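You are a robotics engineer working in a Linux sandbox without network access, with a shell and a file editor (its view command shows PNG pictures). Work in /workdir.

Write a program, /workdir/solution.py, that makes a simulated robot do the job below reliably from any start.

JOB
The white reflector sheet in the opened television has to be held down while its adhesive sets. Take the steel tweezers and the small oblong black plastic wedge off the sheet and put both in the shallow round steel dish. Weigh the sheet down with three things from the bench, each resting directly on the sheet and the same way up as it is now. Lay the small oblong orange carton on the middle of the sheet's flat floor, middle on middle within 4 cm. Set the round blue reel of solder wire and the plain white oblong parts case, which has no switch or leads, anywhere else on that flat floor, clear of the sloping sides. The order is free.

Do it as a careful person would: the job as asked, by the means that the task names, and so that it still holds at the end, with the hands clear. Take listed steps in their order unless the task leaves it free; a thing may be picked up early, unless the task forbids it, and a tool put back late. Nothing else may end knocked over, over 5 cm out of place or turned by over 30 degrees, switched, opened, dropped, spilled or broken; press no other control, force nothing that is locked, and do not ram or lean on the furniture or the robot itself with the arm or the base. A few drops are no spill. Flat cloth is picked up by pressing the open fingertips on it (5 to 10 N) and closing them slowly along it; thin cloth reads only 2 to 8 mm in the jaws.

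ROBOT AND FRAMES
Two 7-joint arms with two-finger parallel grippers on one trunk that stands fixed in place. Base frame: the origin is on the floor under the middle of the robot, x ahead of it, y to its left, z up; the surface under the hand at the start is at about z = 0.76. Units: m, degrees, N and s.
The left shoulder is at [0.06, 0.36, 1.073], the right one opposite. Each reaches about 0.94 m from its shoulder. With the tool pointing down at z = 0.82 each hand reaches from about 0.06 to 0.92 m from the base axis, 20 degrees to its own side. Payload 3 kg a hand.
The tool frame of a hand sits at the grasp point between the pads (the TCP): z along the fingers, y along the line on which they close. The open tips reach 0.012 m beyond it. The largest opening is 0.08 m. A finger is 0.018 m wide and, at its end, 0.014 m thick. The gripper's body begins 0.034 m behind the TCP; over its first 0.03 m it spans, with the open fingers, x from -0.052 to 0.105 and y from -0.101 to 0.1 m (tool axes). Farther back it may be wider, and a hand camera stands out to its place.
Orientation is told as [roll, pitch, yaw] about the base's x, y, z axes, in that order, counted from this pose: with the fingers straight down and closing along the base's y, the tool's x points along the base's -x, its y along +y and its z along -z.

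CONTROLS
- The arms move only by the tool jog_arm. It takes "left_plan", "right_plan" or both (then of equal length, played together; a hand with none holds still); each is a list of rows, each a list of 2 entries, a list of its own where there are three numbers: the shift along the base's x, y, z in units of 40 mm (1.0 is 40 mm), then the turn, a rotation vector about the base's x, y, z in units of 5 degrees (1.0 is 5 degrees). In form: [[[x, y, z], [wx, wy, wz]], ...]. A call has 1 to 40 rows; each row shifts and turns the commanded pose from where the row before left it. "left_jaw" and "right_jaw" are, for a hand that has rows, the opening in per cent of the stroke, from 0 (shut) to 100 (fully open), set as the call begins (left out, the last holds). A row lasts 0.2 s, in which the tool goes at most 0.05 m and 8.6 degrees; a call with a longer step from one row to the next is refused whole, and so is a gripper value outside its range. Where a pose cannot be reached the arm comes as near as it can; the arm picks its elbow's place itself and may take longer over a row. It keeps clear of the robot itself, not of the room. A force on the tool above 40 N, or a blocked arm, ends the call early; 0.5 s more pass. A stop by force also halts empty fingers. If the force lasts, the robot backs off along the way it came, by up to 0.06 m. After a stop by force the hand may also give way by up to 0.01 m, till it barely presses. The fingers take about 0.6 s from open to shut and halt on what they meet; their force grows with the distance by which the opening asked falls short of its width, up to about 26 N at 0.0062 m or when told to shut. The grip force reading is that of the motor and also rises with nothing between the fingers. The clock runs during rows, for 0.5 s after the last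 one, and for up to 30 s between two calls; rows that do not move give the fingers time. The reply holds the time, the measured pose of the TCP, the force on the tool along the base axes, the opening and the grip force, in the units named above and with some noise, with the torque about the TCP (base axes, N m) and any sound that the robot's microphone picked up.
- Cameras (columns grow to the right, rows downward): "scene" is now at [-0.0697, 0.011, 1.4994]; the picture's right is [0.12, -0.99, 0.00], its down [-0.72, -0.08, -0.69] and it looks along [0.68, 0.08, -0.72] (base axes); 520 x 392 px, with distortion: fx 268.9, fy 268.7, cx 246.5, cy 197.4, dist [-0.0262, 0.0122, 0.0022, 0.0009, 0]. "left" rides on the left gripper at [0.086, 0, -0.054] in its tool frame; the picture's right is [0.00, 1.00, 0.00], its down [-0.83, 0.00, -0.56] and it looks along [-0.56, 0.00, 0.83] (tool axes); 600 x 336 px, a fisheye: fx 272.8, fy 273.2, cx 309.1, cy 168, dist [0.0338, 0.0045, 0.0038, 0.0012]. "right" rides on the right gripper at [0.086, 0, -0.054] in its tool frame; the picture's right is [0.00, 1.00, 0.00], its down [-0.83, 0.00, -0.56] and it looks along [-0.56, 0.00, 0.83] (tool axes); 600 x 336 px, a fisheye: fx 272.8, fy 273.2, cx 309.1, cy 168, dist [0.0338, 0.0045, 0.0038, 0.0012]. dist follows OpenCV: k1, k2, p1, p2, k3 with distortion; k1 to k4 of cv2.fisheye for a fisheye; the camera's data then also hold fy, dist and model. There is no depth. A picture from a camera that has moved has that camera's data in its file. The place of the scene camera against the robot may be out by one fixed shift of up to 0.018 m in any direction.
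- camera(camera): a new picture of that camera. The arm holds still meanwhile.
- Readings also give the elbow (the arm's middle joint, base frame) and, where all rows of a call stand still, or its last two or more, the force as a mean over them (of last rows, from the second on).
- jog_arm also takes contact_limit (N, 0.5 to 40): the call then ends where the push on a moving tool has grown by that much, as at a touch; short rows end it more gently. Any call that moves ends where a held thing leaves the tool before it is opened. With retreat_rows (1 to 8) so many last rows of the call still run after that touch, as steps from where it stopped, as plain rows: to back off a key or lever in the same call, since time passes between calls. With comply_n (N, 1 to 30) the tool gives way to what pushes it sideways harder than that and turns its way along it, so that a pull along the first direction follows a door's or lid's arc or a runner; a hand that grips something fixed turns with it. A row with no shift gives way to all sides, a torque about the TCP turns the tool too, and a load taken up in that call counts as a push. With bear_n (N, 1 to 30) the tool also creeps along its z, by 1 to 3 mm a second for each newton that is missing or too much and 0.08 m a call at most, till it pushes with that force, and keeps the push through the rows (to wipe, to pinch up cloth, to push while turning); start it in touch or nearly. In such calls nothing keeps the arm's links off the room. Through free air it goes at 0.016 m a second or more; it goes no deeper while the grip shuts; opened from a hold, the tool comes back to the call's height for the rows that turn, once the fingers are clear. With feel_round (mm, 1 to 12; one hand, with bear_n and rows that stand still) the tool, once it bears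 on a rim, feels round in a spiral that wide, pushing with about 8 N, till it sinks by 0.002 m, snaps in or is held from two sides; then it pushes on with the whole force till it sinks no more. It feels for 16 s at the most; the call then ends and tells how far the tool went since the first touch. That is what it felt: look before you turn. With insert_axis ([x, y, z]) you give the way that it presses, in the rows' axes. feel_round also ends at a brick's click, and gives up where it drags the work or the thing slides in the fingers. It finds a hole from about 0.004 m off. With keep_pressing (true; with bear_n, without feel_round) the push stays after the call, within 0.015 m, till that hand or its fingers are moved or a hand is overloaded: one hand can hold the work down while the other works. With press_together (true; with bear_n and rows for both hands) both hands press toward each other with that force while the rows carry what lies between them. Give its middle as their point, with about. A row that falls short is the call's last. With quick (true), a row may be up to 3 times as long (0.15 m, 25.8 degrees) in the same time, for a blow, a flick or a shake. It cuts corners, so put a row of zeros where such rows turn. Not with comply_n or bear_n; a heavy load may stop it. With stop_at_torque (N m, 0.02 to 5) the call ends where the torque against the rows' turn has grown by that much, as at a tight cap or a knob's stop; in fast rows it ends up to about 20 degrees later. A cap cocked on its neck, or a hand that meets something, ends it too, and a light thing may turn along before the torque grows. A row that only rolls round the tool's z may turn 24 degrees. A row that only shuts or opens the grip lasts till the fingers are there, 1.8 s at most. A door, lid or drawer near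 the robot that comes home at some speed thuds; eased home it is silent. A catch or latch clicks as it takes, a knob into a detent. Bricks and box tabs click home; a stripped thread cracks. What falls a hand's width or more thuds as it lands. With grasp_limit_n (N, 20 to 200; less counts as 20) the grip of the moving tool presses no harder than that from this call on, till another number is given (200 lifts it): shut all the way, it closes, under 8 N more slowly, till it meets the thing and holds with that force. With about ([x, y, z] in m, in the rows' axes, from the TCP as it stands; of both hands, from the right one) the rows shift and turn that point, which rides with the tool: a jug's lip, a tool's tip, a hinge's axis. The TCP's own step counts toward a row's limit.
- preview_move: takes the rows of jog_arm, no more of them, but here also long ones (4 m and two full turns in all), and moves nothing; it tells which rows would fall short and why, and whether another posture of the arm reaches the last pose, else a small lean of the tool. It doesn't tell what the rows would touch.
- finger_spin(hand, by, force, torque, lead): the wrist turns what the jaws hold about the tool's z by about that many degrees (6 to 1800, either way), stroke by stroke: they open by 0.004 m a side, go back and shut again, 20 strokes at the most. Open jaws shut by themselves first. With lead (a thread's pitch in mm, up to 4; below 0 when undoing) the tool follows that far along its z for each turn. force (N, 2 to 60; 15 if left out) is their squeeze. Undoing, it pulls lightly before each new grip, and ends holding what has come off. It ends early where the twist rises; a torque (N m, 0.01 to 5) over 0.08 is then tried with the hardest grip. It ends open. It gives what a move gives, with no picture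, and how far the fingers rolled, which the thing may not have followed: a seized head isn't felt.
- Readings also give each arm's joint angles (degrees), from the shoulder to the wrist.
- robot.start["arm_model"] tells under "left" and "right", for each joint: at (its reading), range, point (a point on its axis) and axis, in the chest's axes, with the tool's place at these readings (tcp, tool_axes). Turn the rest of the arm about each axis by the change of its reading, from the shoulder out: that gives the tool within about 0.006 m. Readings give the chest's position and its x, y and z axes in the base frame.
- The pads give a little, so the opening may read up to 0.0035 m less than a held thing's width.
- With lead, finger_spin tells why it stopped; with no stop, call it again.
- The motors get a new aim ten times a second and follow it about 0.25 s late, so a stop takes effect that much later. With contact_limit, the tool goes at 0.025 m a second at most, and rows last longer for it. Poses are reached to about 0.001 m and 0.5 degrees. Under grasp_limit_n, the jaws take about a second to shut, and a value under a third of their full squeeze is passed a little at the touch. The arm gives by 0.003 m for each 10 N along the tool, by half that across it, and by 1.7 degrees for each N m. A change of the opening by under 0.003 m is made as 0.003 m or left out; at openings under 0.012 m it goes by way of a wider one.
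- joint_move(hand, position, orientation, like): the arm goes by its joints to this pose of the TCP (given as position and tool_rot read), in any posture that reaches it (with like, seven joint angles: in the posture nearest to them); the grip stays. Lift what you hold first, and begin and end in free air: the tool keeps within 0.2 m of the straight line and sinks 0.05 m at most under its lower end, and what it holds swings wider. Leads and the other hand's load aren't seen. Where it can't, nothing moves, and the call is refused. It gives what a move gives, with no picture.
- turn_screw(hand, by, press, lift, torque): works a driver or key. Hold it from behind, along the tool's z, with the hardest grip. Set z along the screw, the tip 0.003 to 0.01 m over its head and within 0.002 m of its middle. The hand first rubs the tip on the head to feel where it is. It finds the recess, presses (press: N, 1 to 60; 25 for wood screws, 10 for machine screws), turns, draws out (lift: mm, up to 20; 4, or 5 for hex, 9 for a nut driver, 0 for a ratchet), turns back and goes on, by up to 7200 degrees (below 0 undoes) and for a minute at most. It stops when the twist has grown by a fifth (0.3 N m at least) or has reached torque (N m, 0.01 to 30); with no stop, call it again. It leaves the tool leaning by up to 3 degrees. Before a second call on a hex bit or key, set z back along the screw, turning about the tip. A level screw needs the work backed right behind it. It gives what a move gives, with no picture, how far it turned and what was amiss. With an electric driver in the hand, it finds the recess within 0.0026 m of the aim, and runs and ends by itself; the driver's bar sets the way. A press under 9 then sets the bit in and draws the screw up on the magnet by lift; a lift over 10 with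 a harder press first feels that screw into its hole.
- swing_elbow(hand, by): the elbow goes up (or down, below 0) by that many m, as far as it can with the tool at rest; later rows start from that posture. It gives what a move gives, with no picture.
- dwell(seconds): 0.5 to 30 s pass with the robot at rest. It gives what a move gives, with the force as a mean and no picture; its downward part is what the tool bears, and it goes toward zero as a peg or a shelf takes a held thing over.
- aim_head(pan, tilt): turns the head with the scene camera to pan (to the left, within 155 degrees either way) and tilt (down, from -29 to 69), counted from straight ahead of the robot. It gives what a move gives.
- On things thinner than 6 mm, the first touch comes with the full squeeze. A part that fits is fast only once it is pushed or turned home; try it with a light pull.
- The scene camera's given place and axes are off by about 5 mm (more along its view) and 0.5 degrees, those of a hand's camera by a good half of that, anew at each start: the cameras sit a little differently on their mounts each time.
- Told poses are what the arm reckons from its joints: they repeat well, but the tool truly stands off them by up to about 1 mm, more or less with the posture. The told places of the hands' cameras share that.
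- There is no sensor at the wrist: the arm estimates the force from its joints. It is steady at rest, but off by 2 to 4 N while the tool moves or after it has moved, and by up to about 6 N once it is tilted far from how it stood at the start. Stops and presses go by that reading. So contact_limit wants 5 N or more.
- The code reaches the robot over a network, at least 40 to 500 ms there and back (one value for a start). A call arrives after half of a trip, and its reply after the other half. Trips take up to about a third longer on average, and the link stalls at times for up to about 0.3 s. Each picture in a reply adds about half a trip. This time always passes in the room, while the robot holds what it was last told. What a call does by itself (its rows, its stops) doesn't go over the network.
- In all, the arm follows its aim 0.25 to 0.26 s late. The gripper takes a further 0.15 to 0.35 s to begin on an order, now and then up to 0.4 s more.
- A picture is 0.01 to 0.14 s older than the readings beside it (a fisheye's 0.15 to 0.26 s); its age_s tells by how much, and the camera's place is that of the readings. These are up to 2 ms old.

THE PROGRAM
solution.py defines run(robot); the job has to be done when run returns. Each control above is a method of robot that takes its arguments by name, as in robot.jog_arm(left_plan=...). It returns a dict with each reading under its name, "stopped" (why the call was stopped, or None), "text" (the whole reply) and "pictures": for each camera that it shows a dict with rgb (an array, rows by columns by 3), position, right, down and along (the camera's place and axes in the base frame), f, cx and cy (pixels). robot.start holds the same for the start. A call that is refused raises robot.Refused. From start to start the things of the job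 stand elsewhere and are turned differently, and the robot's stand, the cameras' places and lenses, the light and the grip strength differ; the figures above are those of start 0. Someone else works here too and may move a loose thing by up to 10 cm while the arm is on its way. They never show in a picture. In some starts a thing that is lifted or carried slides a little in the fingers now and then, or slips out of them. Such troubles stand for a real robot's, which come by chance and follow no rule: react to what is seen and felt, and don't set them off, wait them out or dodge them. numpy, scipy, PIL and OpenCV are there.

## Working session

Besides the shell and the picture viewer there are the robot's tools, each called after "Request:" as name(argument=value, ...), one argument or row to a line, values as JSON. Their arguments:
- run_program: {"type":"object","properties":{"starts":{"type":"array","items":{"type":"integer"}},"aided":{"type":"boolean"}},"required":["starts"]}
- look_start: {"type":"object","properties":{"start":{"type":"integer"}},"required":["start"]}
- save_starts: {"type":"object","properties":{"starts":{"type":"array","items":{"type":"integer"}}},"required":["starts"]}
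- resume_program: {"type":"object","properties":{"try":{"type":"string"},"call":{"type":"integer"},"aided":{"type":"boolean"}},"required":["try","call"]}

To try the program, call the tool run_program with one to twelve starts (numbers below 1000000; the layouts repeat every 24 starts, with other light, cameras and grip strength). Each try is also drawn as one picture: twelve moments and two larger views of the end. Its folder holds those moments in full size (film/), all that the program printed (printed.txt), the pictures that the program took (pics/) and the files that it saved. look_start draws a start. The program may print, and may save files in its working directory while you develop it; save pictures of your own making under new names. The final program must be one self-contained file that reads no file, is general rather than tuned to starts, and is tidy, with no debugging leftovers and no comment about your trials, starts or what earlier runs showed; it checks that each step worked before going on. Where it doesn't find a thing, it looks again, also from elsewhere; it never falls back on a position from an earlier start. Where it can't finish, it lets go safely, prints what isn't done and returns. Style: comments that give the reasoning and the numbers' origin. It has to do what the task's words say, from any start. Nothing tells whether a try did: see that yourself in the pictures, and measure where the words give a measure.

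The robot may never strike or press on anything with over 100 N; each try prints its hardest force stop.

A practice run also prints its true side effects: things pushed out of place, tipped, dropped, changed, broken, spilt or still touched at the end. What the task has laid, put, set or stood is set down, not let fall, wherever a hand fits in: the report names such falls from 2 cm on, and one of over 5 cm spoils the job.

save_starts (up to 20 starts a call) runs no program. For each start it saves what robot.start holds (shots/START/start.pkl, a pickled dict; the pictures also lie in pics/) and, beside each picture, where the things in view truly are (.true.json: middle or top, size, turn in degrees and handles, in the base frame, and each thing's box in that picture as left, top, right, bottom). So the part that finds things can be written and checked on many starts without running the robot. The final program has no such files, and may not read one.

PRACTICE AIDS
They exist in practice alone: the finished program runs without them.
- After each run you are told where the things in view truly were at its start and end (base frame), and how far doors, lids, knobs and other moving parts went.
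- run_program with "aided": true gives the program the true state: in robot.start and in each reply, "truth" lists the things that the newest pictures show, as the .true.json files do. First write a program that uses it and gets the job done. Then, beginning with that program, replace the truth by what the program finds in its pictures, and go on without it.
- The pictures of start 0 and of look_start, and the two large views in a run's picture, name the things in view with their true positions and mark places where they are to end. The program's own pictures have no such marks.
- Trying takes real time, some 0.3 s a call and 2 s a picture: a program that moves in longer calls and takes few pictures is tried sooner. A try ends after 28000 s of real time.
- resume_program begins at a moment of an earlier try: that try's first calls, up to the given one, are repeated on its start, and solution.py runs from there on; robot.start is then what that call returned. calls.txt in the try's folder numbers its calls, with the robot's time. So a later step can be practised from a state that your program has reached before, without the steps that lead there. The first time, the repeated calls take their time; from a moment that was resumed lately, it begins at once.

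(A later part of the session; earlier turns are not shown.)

Request:
run_program(
  starts=[12,5,6],
  aided=true,
)

```text
start 12: the program ran to its end; ended at 323 s after 157 calls; force stops 0; side effects: none; picture: runs/012_start12/film.png
truly, at the start (base frame, m): steel tweezers middle [0.389, 0.192, 0.773], turned -4.0 degrees; steel screw dish middle [0.429, -0.219, 0.774], turned -44.0 degrees; black plastic wedge middle [0.398, 0.08, 0.777], turned -91.0 degrees; orange carton middle [0.665, -0.024, 0.775], turned -108.0 degrees; backlight pan of the television top [0.395, 0.3, 0.773], turned -90.0 degrees; white parts case middle [0.27, -0.22, 0.777], turned -124.0 degrees; reel of solder wire middle [0.329, -0.337, 0.773], turned -93.0 degrees; heart pattern blanket middle [0.585, 0.193, 0.761], its own corners [[0.21, 0.683, 0.761], [0.21, -0.265, 0.761], [0.96, -0.265, 0.761], [0.96, 0.532, 0.761]], 100% lying open; black lead of the LED tester middle [0.591, 0.279, 0.764]; red lead of the LED tester middle [0.581, 0.294, 0.764]; sprung leg of the steel tweezers middle [0.388, 0.192, 0.776], turned to 3.4 degrees (shut 0.0, open 4.0); white reflector sheet middle [0.401, 0.299, 0.782], its own corners [[0.201, 0.648, 0.809], [0.201, -0.048, 0.809], [0.602, -0.048, 0.808], [0.602, 0.648, 0.808]], 100% lying open; opened television middle [0.4, 0.298, 0.788], turned -90.0 degrees; black stand foot of the television middle [0.664, 0.429, 0.768], turned -164.0 degrees; red probe of the LED tester middle [0.55, -0.172, 0.766], turned -98.0 degrees; black probe of the LED tester middle [0.58, -0.172, 0.766], turned -98.0 degrees
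truly, at the end (base frame, m): steel tweezers middle [0.423, -0.241, 0.781], turned -90.0 degrees; steel screw dish middle [0.428, -0.218, 0.774], turned -44.0 degrees; black plastic wedge middle [0.44, -0.22, 0.77], turned -90.0 degrees; orange carton middle [0.393, 0.298, 0.785], turned -90.0 degrees; backlight pan of the television top [0.395, 0.3, 0.773], turned -90.0 degrees; white parts case middle [0.39, 0.125, 0.786], turned -90.0 degrees; reel of solder wire middle [0.394, 0.506, 0.785], turned -4.0 degrees; red lead of the multimeter middle [0.389, 0.689, 0.758]; black lead of the multimeter middle [0.349, 0.688, 0.746]; white diffuser plate middle [0.585, -0.595, 0.761], turned 0.0 degrees; LED strip tester middle [0.682, 0.633, 0.78], turned -92.0 degrees; red rocker switch of the LED tester middle [0.703, 0.597, 0.779], turned to -12.0 degrees (shut -12.0, open 12.0); black stand foot of the television middle [0.664, 0.429, 0.768], turned -164.0 degrees; range dial of the multimeter middle [0.691, 0.83, 0.809], turned to -0.0 degrees (shut -180.0, open 180.0); white reflector sheet middle [0.401, 0.301, 0.782], its own corners [[0.201, 0.65, 0.809], [0.201, -0.046, 0.809], [0.602, -0.046, 0.808], [0.602, 0.649, 0.808]], 100% lying open; opened television middle [0.4, 0.299, 0.788], turned -90.0 degrees
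truly, parts that move: sprung leg of the steel tweezers turns from 0 (shut) to 4 (open) degrees: 3.4 at the start, 3.4 to 3.6 on the way, 3.4 at the end; red rocker switch of the LED tester turns from -12 (shut) to 12 (open) degrees: -12 at the start, -12 to -12 on the way, -12 at the end; range dial of the multimeter turns from -180 (shut) to 180 (open) degrees: -0 at the start, -0 to -0 on the way, -0 at the end; top drawer of the chest slides from 0 (shut) to 380 (open) mm: 0 at the start, 0 to 0 on the way, 0 at the end
Done: tweezers and wedge are in the dish; carton, reel and case rest on the sheet.

start 5: the program ran to its end; ended at 277 s after 160 calls; force stops 0; side effects: none; picture: runs/012_start5/film.png
truly, at the start (base frame, m): steel tweezers middle [0.389, 0.142, 0.773], turned -4.0 degrees; steel screw dish middle [0.463, -0.217, 0.774], turned 175.0 degrees; black plastic wedge middle [0.398, 0.03, 0.777], turned -91.0 degrees; orange carton middle [0.8, -0.08, 0.775], turned 10.0 degrees; backlight pan of the television top [0.395, 0.25, 0.773], turned -90.0 degrees; white parts case middle [0.31, -0.174, 0.777], turned -174.0 degrees; reel of solder wire middle [0.497, -0.399, 0.773], turned 38.0 degrees; white reflector sheet middle [0.401, 0.249, 0.782], its own corners [[0.201, 0.598, 0.809], [0.201, -0.098, 0.809], [0.602, -0.098, 0.808], [0.602, 0.598, 0.808]], 100% lying open; opened television middle [0.4, 0.248, 0.788], turned -90.0 degrees; heart pattern blanket middle [0.585, 0.143, 0.761], its own corners [[0.21, 0.633, 0.761], [0.21, -0.315, 0.761], [0.96, -0.315, 0.761], [0.96, 0.482, 0.761]], 100% lying open; sprung leg of the steel tweezers middle [0.388, 0.142, 0.776], turned to 3.4 degrees (shut 0.0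, open 4.0); black lead of the LED tester middle [0.591, 0.229, 0.764]; red lead of the LED tester middle [0.581, 0.244, 0.764]; red probe of the LED tester middle [0.55, -0.223, 0.766], turned -98.0 degrees; black probe of the LED tester middle [0.58, -0.223, 0.766], turned -98.0 degrees; black stand foot of the television middle [0.664, 0.379, 0.768], turned -164.0 degrees
truly, at the end (base frame, m): steel tweezers middle [0.468, -0.242, 0.781], turned -90.0 degrees; steel screw dish middle [0.463, -0.217, 0.774], turned 176.0 degrees; black plastic wedge middle [0.452, -0.221, 0.77], turned -89.0 degrees; orange carton middle [0.39, 0.249, 0.785], turned 91.0 degrees; backlight pan of the television top [0.395, 0.25, 0.773], turned -90.0 degrees; white parts case middle [0.394, 0.073, 0.786], turned -90.0 degrees; reel of solder wire middle [0.389, 0.37, 0.785], turned 174.0 degrees; red lead of the multimeter middle [0.389, 0.639, 0.758]; black lead of the multimeter middle [0.349, 0.638, 0.746]; white diffuser plate middle [0.585, -0.645, 0.761], turned 0.0 degrees; LED strip tester middle [0.682, 0.583, 0.78], turned -92.0 degrees; range dial of the multimeter middle [0.691, 0.78, 0.809], turned to -0.0 degrees (shut -180.0, open 180.0)
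truly, parts that move: sprung leg of the steel tweezers turns from 0 (shut) to 4 (open) degrees: 3.4 at the start, 2.4 to 3.6 on the way, 3.4 at the end; range dial of the multimeter turns from -180 (shut) to 180 (open) degrees: -0 at the start, -0 to -0 on the way, -0 at the end; red rocker switch of the LED tester turns from -12 (shut) to 12 (open) degrees: -12 at the start, -12 to -12 on the way, -12 at the end; top drawer of the chest slides from 0 (shut) to 380 (open) mm: 0 at the start, 0 to 0 on the way, 0 at the end
Done: tweezers and wedge are in the dish; carton, reel and case rest on the sheet.

start 6: the program ran to its end; ended at 340 s after 172 calls; force stops 0; side effects: none; picture: runs/012_start6/film.png
truly, at the start (base frame, m): steel tweezers middle [0.389, 0.192, 0.773], turned -4.0 degrees; steel screw dish middle [0.448, -0.177, 0.774], turned 38.0 degrees; black plastic wedge middle [0.398, 0.08, 0.777], turned -90.0 degrees; orange carton middle [0.74, -0.01, 0.775], turned 131.0 degrees; backlight pan of the television top [0.395, 0.3, 0.773], turned -90.0 degrees; white parts case middle [0.273, -0.251, 0.777], turned 160.0 degrees; reel of solder wire middle [0.412, -0.301, 0.773], turned -83.0 degrees; heart pattern blanket middle [0.585, 0.193, 0.761], its own corners [[0.21, 0.683, 0.761], [0.21, -0.265, 0.761], [0.96, -0.265, 0.761], [0.96, 0.532, 0.761]], 100% lying open; black lead of the LED tester middle [0.591, 0.279, 0.764]; red lead of the LED tester middle [0.581, 0.294, 0.764]; sprung leg of the steel tweezers middle [0.388, 0.192, 0.776], turned to 3.4 degrees (shut 0.0, open 4.0); white reflector sheet middle [0.401, 0.299, 0.782], its own corners [[0.201, 0.648, 0.809], [0.201, -0.048, 0.809], [0.602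, -0.048, 0.808], [0.602, 0.648, 0.808]], 100% lying open; opened television middle [0.4, 0.298, 0.788], turned -90.0 degrees; black probe of the LED tester middle [0.58, -0.172, 0.766], turned -98.0 degrees; red probe of the LED tester middle [0.55, -0.172, 0.766], turned -98.0 degrees; black stand foot of the television middle [0.664, 0.429, 0.768], turned -164.0 degrees
truly, at the end (base frame, m): steel tweezers middle [0.442, -0.2, 0.781], turned -90.0 degrees; steel screw dish middle [0.448, -0.176, 0.774], turned 38.0 degrees; black plastic wedge middle [0.461, -0.177, 0.77], turned -90.0 degrees; orange carton middle [0.395, 0.294, 0.785], turned 91.0 degrees; backlight pan of the television top [0.395, 0.3, 0.773], turned -90.0 degrees; white parts case middle [0.397, 0.119, 0.786], turned 90.0 degrees; reel of solder wire middle [0.395, 0.504, 0.785], turned -7.0 degrees; red lead of the multimeter middle [0.389, 0.689, 0.758]; black lead of the multimeter middle [0.349, 0.688, 0.746]; white diffuser plate middle [0.585, -0.595, 0.761], turned 0.0 degrees; LED strip tester middle [0.682, 0.633, 0.78], turned -92.0 degrees; red rocker switch of the LED tester middle [0.703, 0.597, 0.779], turned to -12.0 degrees (shut -12.0, open 12.0); range dial of the multimeter middle [0.691, 0.83, 0.809], turned to -0.0 degrees (shut -180.0, open 180.0); black stand foot of the television middle [0.664, 0.429, 0.768], turned -164.0 degrees; white reflector sheet middle [0.401, 0.299, 0.782], its own corners [[0.2, 0.648, 0.809], [0.201, -0.048, 0.808], [0.602, -0.047, 0.808], [0.601, 0.648, 0.808]], 100% lying open; opened television middle [0.4, 0.298, 0.788], turned -90.0 degrees
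truly, parts that move: sprung leg of the steel tweezers turns from 0 (shut) to 4 (open) degrees: 3.4 at the start, 3.4 to 3.4 on the way, 3.4 at the end; red rocker switch of the LED tester turns from -12 (shut) to 12 (open) degrees: -12 at the start, -12 to -12 on the way, -12 at the end; range dial of the multimeter turns from -180 (shut) to 180 (open) degrees: -0 at the start, -0 to -0 on the way, -0 at the end; top drawer of the chest slides from 0 (shut) to 380 (open) mm: 0 at the start, 0 to 0 on the way, 0 at the end; second drawer of the chest slides from 0 (shut) to 380 (open) mm: 0 at the start, 0 to 0 on the way, 0 at the end
Done: tweezers and wedge are in the dish; carton, reel and case rest on the sheet.
```

View /workdir/runs/012_start12/film.png

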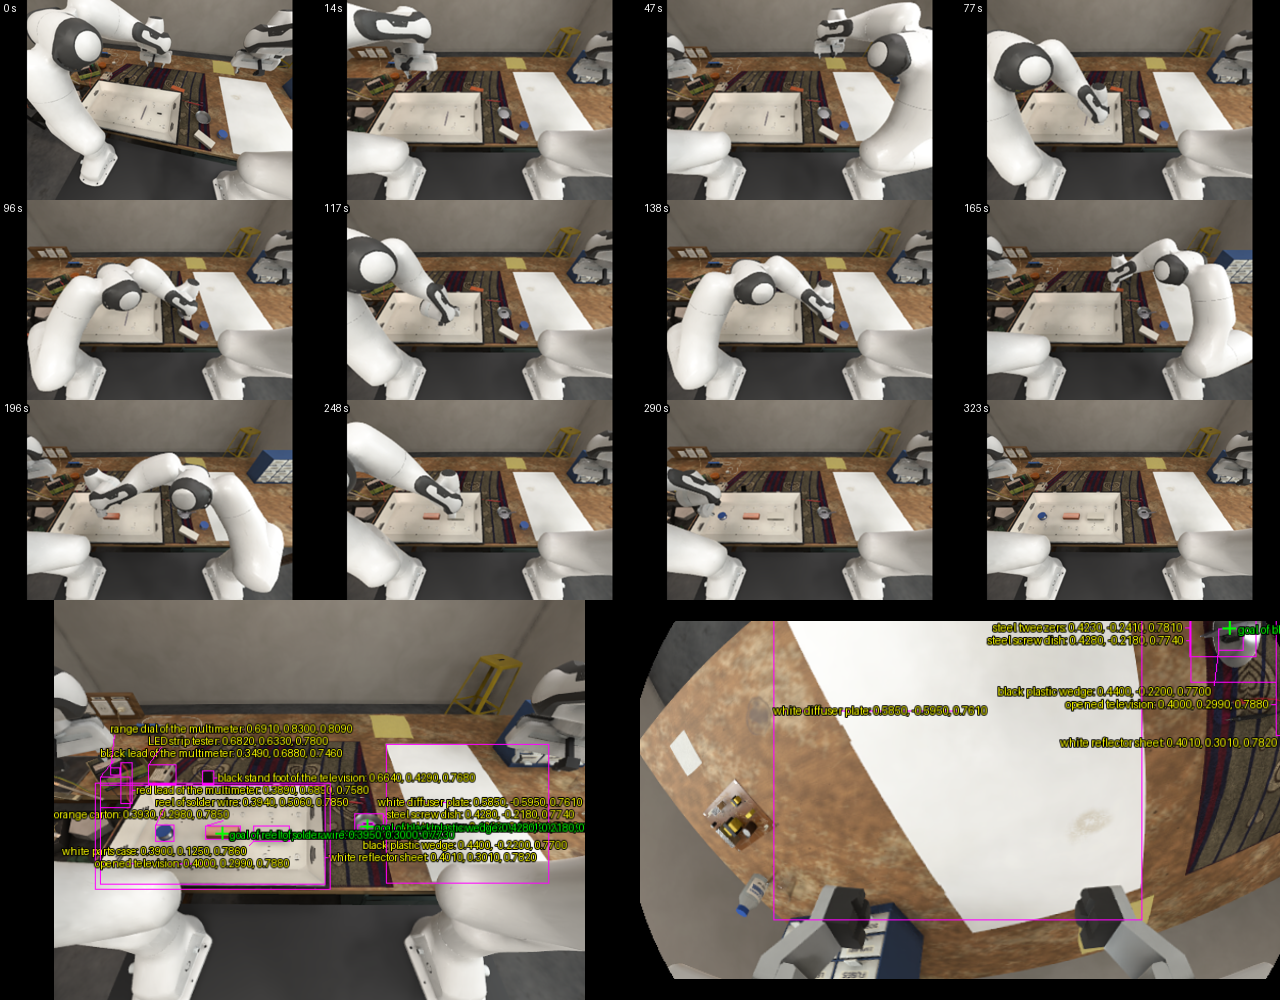

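```bash
cd /workdir; cat > dev/finds.sh <<'E'
# finds.sh run : near finds in short
grep -E "FIND|LOOK_AR|SEARCH|PRINT" runs/$1/log.txt | grep -v ' r 0.4 ' | sed -E 's/ true .*//; s/FIND //; s/ r [0-9.]+ \[[^]]*\] -?[0-9]+//; s/(steel|black|orange|white parts) //; s/ of solder wire//; s/ +/ /g; s/^ ?[0-9.]+ //; s/pic //; s/err=//' | tr '\n' ';'; echo
E
for s in 12 5 6; do sh dev/finds.sh 012_start$s; done; grep -A8 "PICK right orange" runs/012_start12/log.txt | cut -c1-140
```

```text
FIND_TELEVISION;wedge 5 s=0.71 [1.5 2.2];wedge 6 s=0.61 [1.6 2.1];dish 7 s=0.71 [0.8 1. ];dish 8 s=0.72 [1.4 1.1];wedge 8 s=0.70 [0.8 3.4];tweezers 9 s=0.77 [-0.1 0.2];tweezers 10 s=0.83 [ 1.1 -0.4];dish 11 s=0.62 [1.6 0.6];dish 12 s=0.62 [2.1 0.4];tweezers 12 s=0.81 [1.3 8.3];carton 13 s=0.78 [1.7 1.2];carton 14 s=0.78 [1.1 1.8];carton 15 s=0.84 [0.6 0.6];case 16 s=0.94 [ 1. -2.];case 17 s=0.93 [ 0.8 -2.8];case 18 s=0.60 [ 1.4 -0.4];reel 19 s=0.78 [ 1.7 -0.9];reel 20 s=0.83 [ 1.3 -1.2];reel 21 s=0.85 [0.8 0.6];dish 22 s=0.68 [ 0.8 -0.8];tweezers 22 s=0.65 [-0.7 -1.9];reel 23 s=0.82 [-0.7 0.1];carton 24 s=0.68 [-1.1 0.5];case 25 s=0.64 [-0.1 0.4];PRINT Done: tweezers and wedge are in the dish; carton, reel and case rest on the sheet.;
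FIND_TELEVISION;wedge 5 s=0.73 [ 0.8 -0.1];wedge 6 s=0.68 [ 0.5 -1.5];dish 7 s=0.52 [ 0.3 -1.6];dish 8 s=0.58 [ 0.3 -1.2];wedge 8 s=0.41 [ 1. -41.7];wedge 8 r 0.02 none;LOOK_AROUND wedge;wedge 9 s=0.53 [-1.7 0.2];tweezers 10 s=0.79 [ 0.8 -0.5];tweezers 11 s=0.82 [-0.4 -0.4];dish 12 s=0.66 [-0.4 0.1];dish 13 s=0.63 [-0.3 -0.1];tweezers 13 s=0.86 [-0.6 -0.1];carton 14 s=0.79 [0.4 0.2];carton 15 s=0.81 [1.3 0.6];carton 16 s=0.79 [ 0.1 -0.6];case 17 s=0.94 [-1.8 -1.8];case 18 s=0.94 [-3.4 -2.1];case 19 s=0.43 [-1.1 -0.8];reel 20 s=0.74 [-0.4 -0.9];reel 21 s=0.84 [-0.5 -0.4];reel 22 s=0.86 [ 0.4 -0.6];dish 23 s=0.62 [-1.2 -1.2];tweezers 23 s=0.60 [-1.3 -0.7];reel 24 s=0.87 [-0.6 -0.6];carton 25 s=0.63 [-1.5 0. ];case 26 s=0.57 [-1.6 -0.1];PRINT Done: tweezers and wedge are in the dish; carton, reel and case rest on the sheet.;
FIND_TELEVISION;wedge 9 s=0.68 [0.8 3.1];wedge 10 s=0.53 [0.5 3.3];dish 11 s=0.68 [0.9 2.2];dish 12 s=0.72 [0.9 2.1];wedge 12 s=0.55 [0.8 3.3];tweezers 13 s=0.69 [-0.6 0.1];tweezers 14 s=0.80 [-0.1 0.3];dish 15 s=0.60 [1.1 1. ];dish 16 s=0.60 [0.2 0.3];tweezers 16 s=0.83 [0.6 1.2];carton 17 s=0.72 [-0.4 2.8];carton 18 s=0.75 [-2.1 3.6];carton 19 s=0.82 [0. 1.2];case 20 s=0.94 [ 0.3 -0.8];case 21 s=0.93 [ 0.4 -0.6];case 22 r 0.05 none;LOOK_AROUND case;case 23 s=0.46 [-1.5 -0.3];reel 24 s=0.76 [ 1.7 -0.4];reel 25 s=0.83 [ 1.4 -0.5];reel 26 s=0.83 [0.1 1. ];dish 27 s=0.65 [ 1.2 -1.1];tweezers 27 s=0.75 [ 0.8 -1.6];reel 28 s=0.81 [-1.3 -0.3];carton 29 s=0.65 [-2.1 -0.5];case 30 s=0.42 [-1.2 -0.6];PRINT Done: tweezers and wedge are in the dish; carton, reel and case rest on the sheet.;
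 168.3 PICK right orange carton 
 170.4   jog right 6 {'contact_limit': 10} [0.6668, -0.0239, 0.7905] [0.1, 0.1, 71.9] F [-1.6, 1.7, 0.4] w 0.0499 q [19, 48, 12, 90, -13, 43
 172.9   jog right 8 {'contact_limit': 7} [0.6667, -0.0242, 0.7839] [0.2, 0.1, 71.9] F [-1.9, 0.2, 0.2] w 0.0499 q [19, 49, 11, 90, -13, 42,
 175.0   jog right 5 {'right_jaw': 0.0} [0.6667, -0.0242, 0.7841] [0.1, 0.1, 71.9] F [-2.1, 0.3, 0.3] w 0.0394 q [19, 49, 11, 90, -13, 42, -
 176.7   jog right 4 {} [0.6661, -0.0237, 0.8603] [0.2, 0.1, 71.9] F [-2.1, 0.2, -0.5] w 0.0394 q [18, 41, 13, 92, -11, 49, -36]  
 176.7 PUT right orange carton 
 176.7 CARRY right orange carton  
 181.5   jog right 17 {} [0.3934, 0.2974, 0.8601] [0.3, 0.3, 89.4] F [-1.3, 0.4, -0.7] w 0.0394 q [49, 50, 20, 77, -18, 56, -17]  
 181.5    -> Berth(place=Place(xy=array([0.39302406, 0.29971313]), yaw=89.712, score=0.0), pose=Pose(xy=array([0.39302406, 0.29971313]), z=0
```

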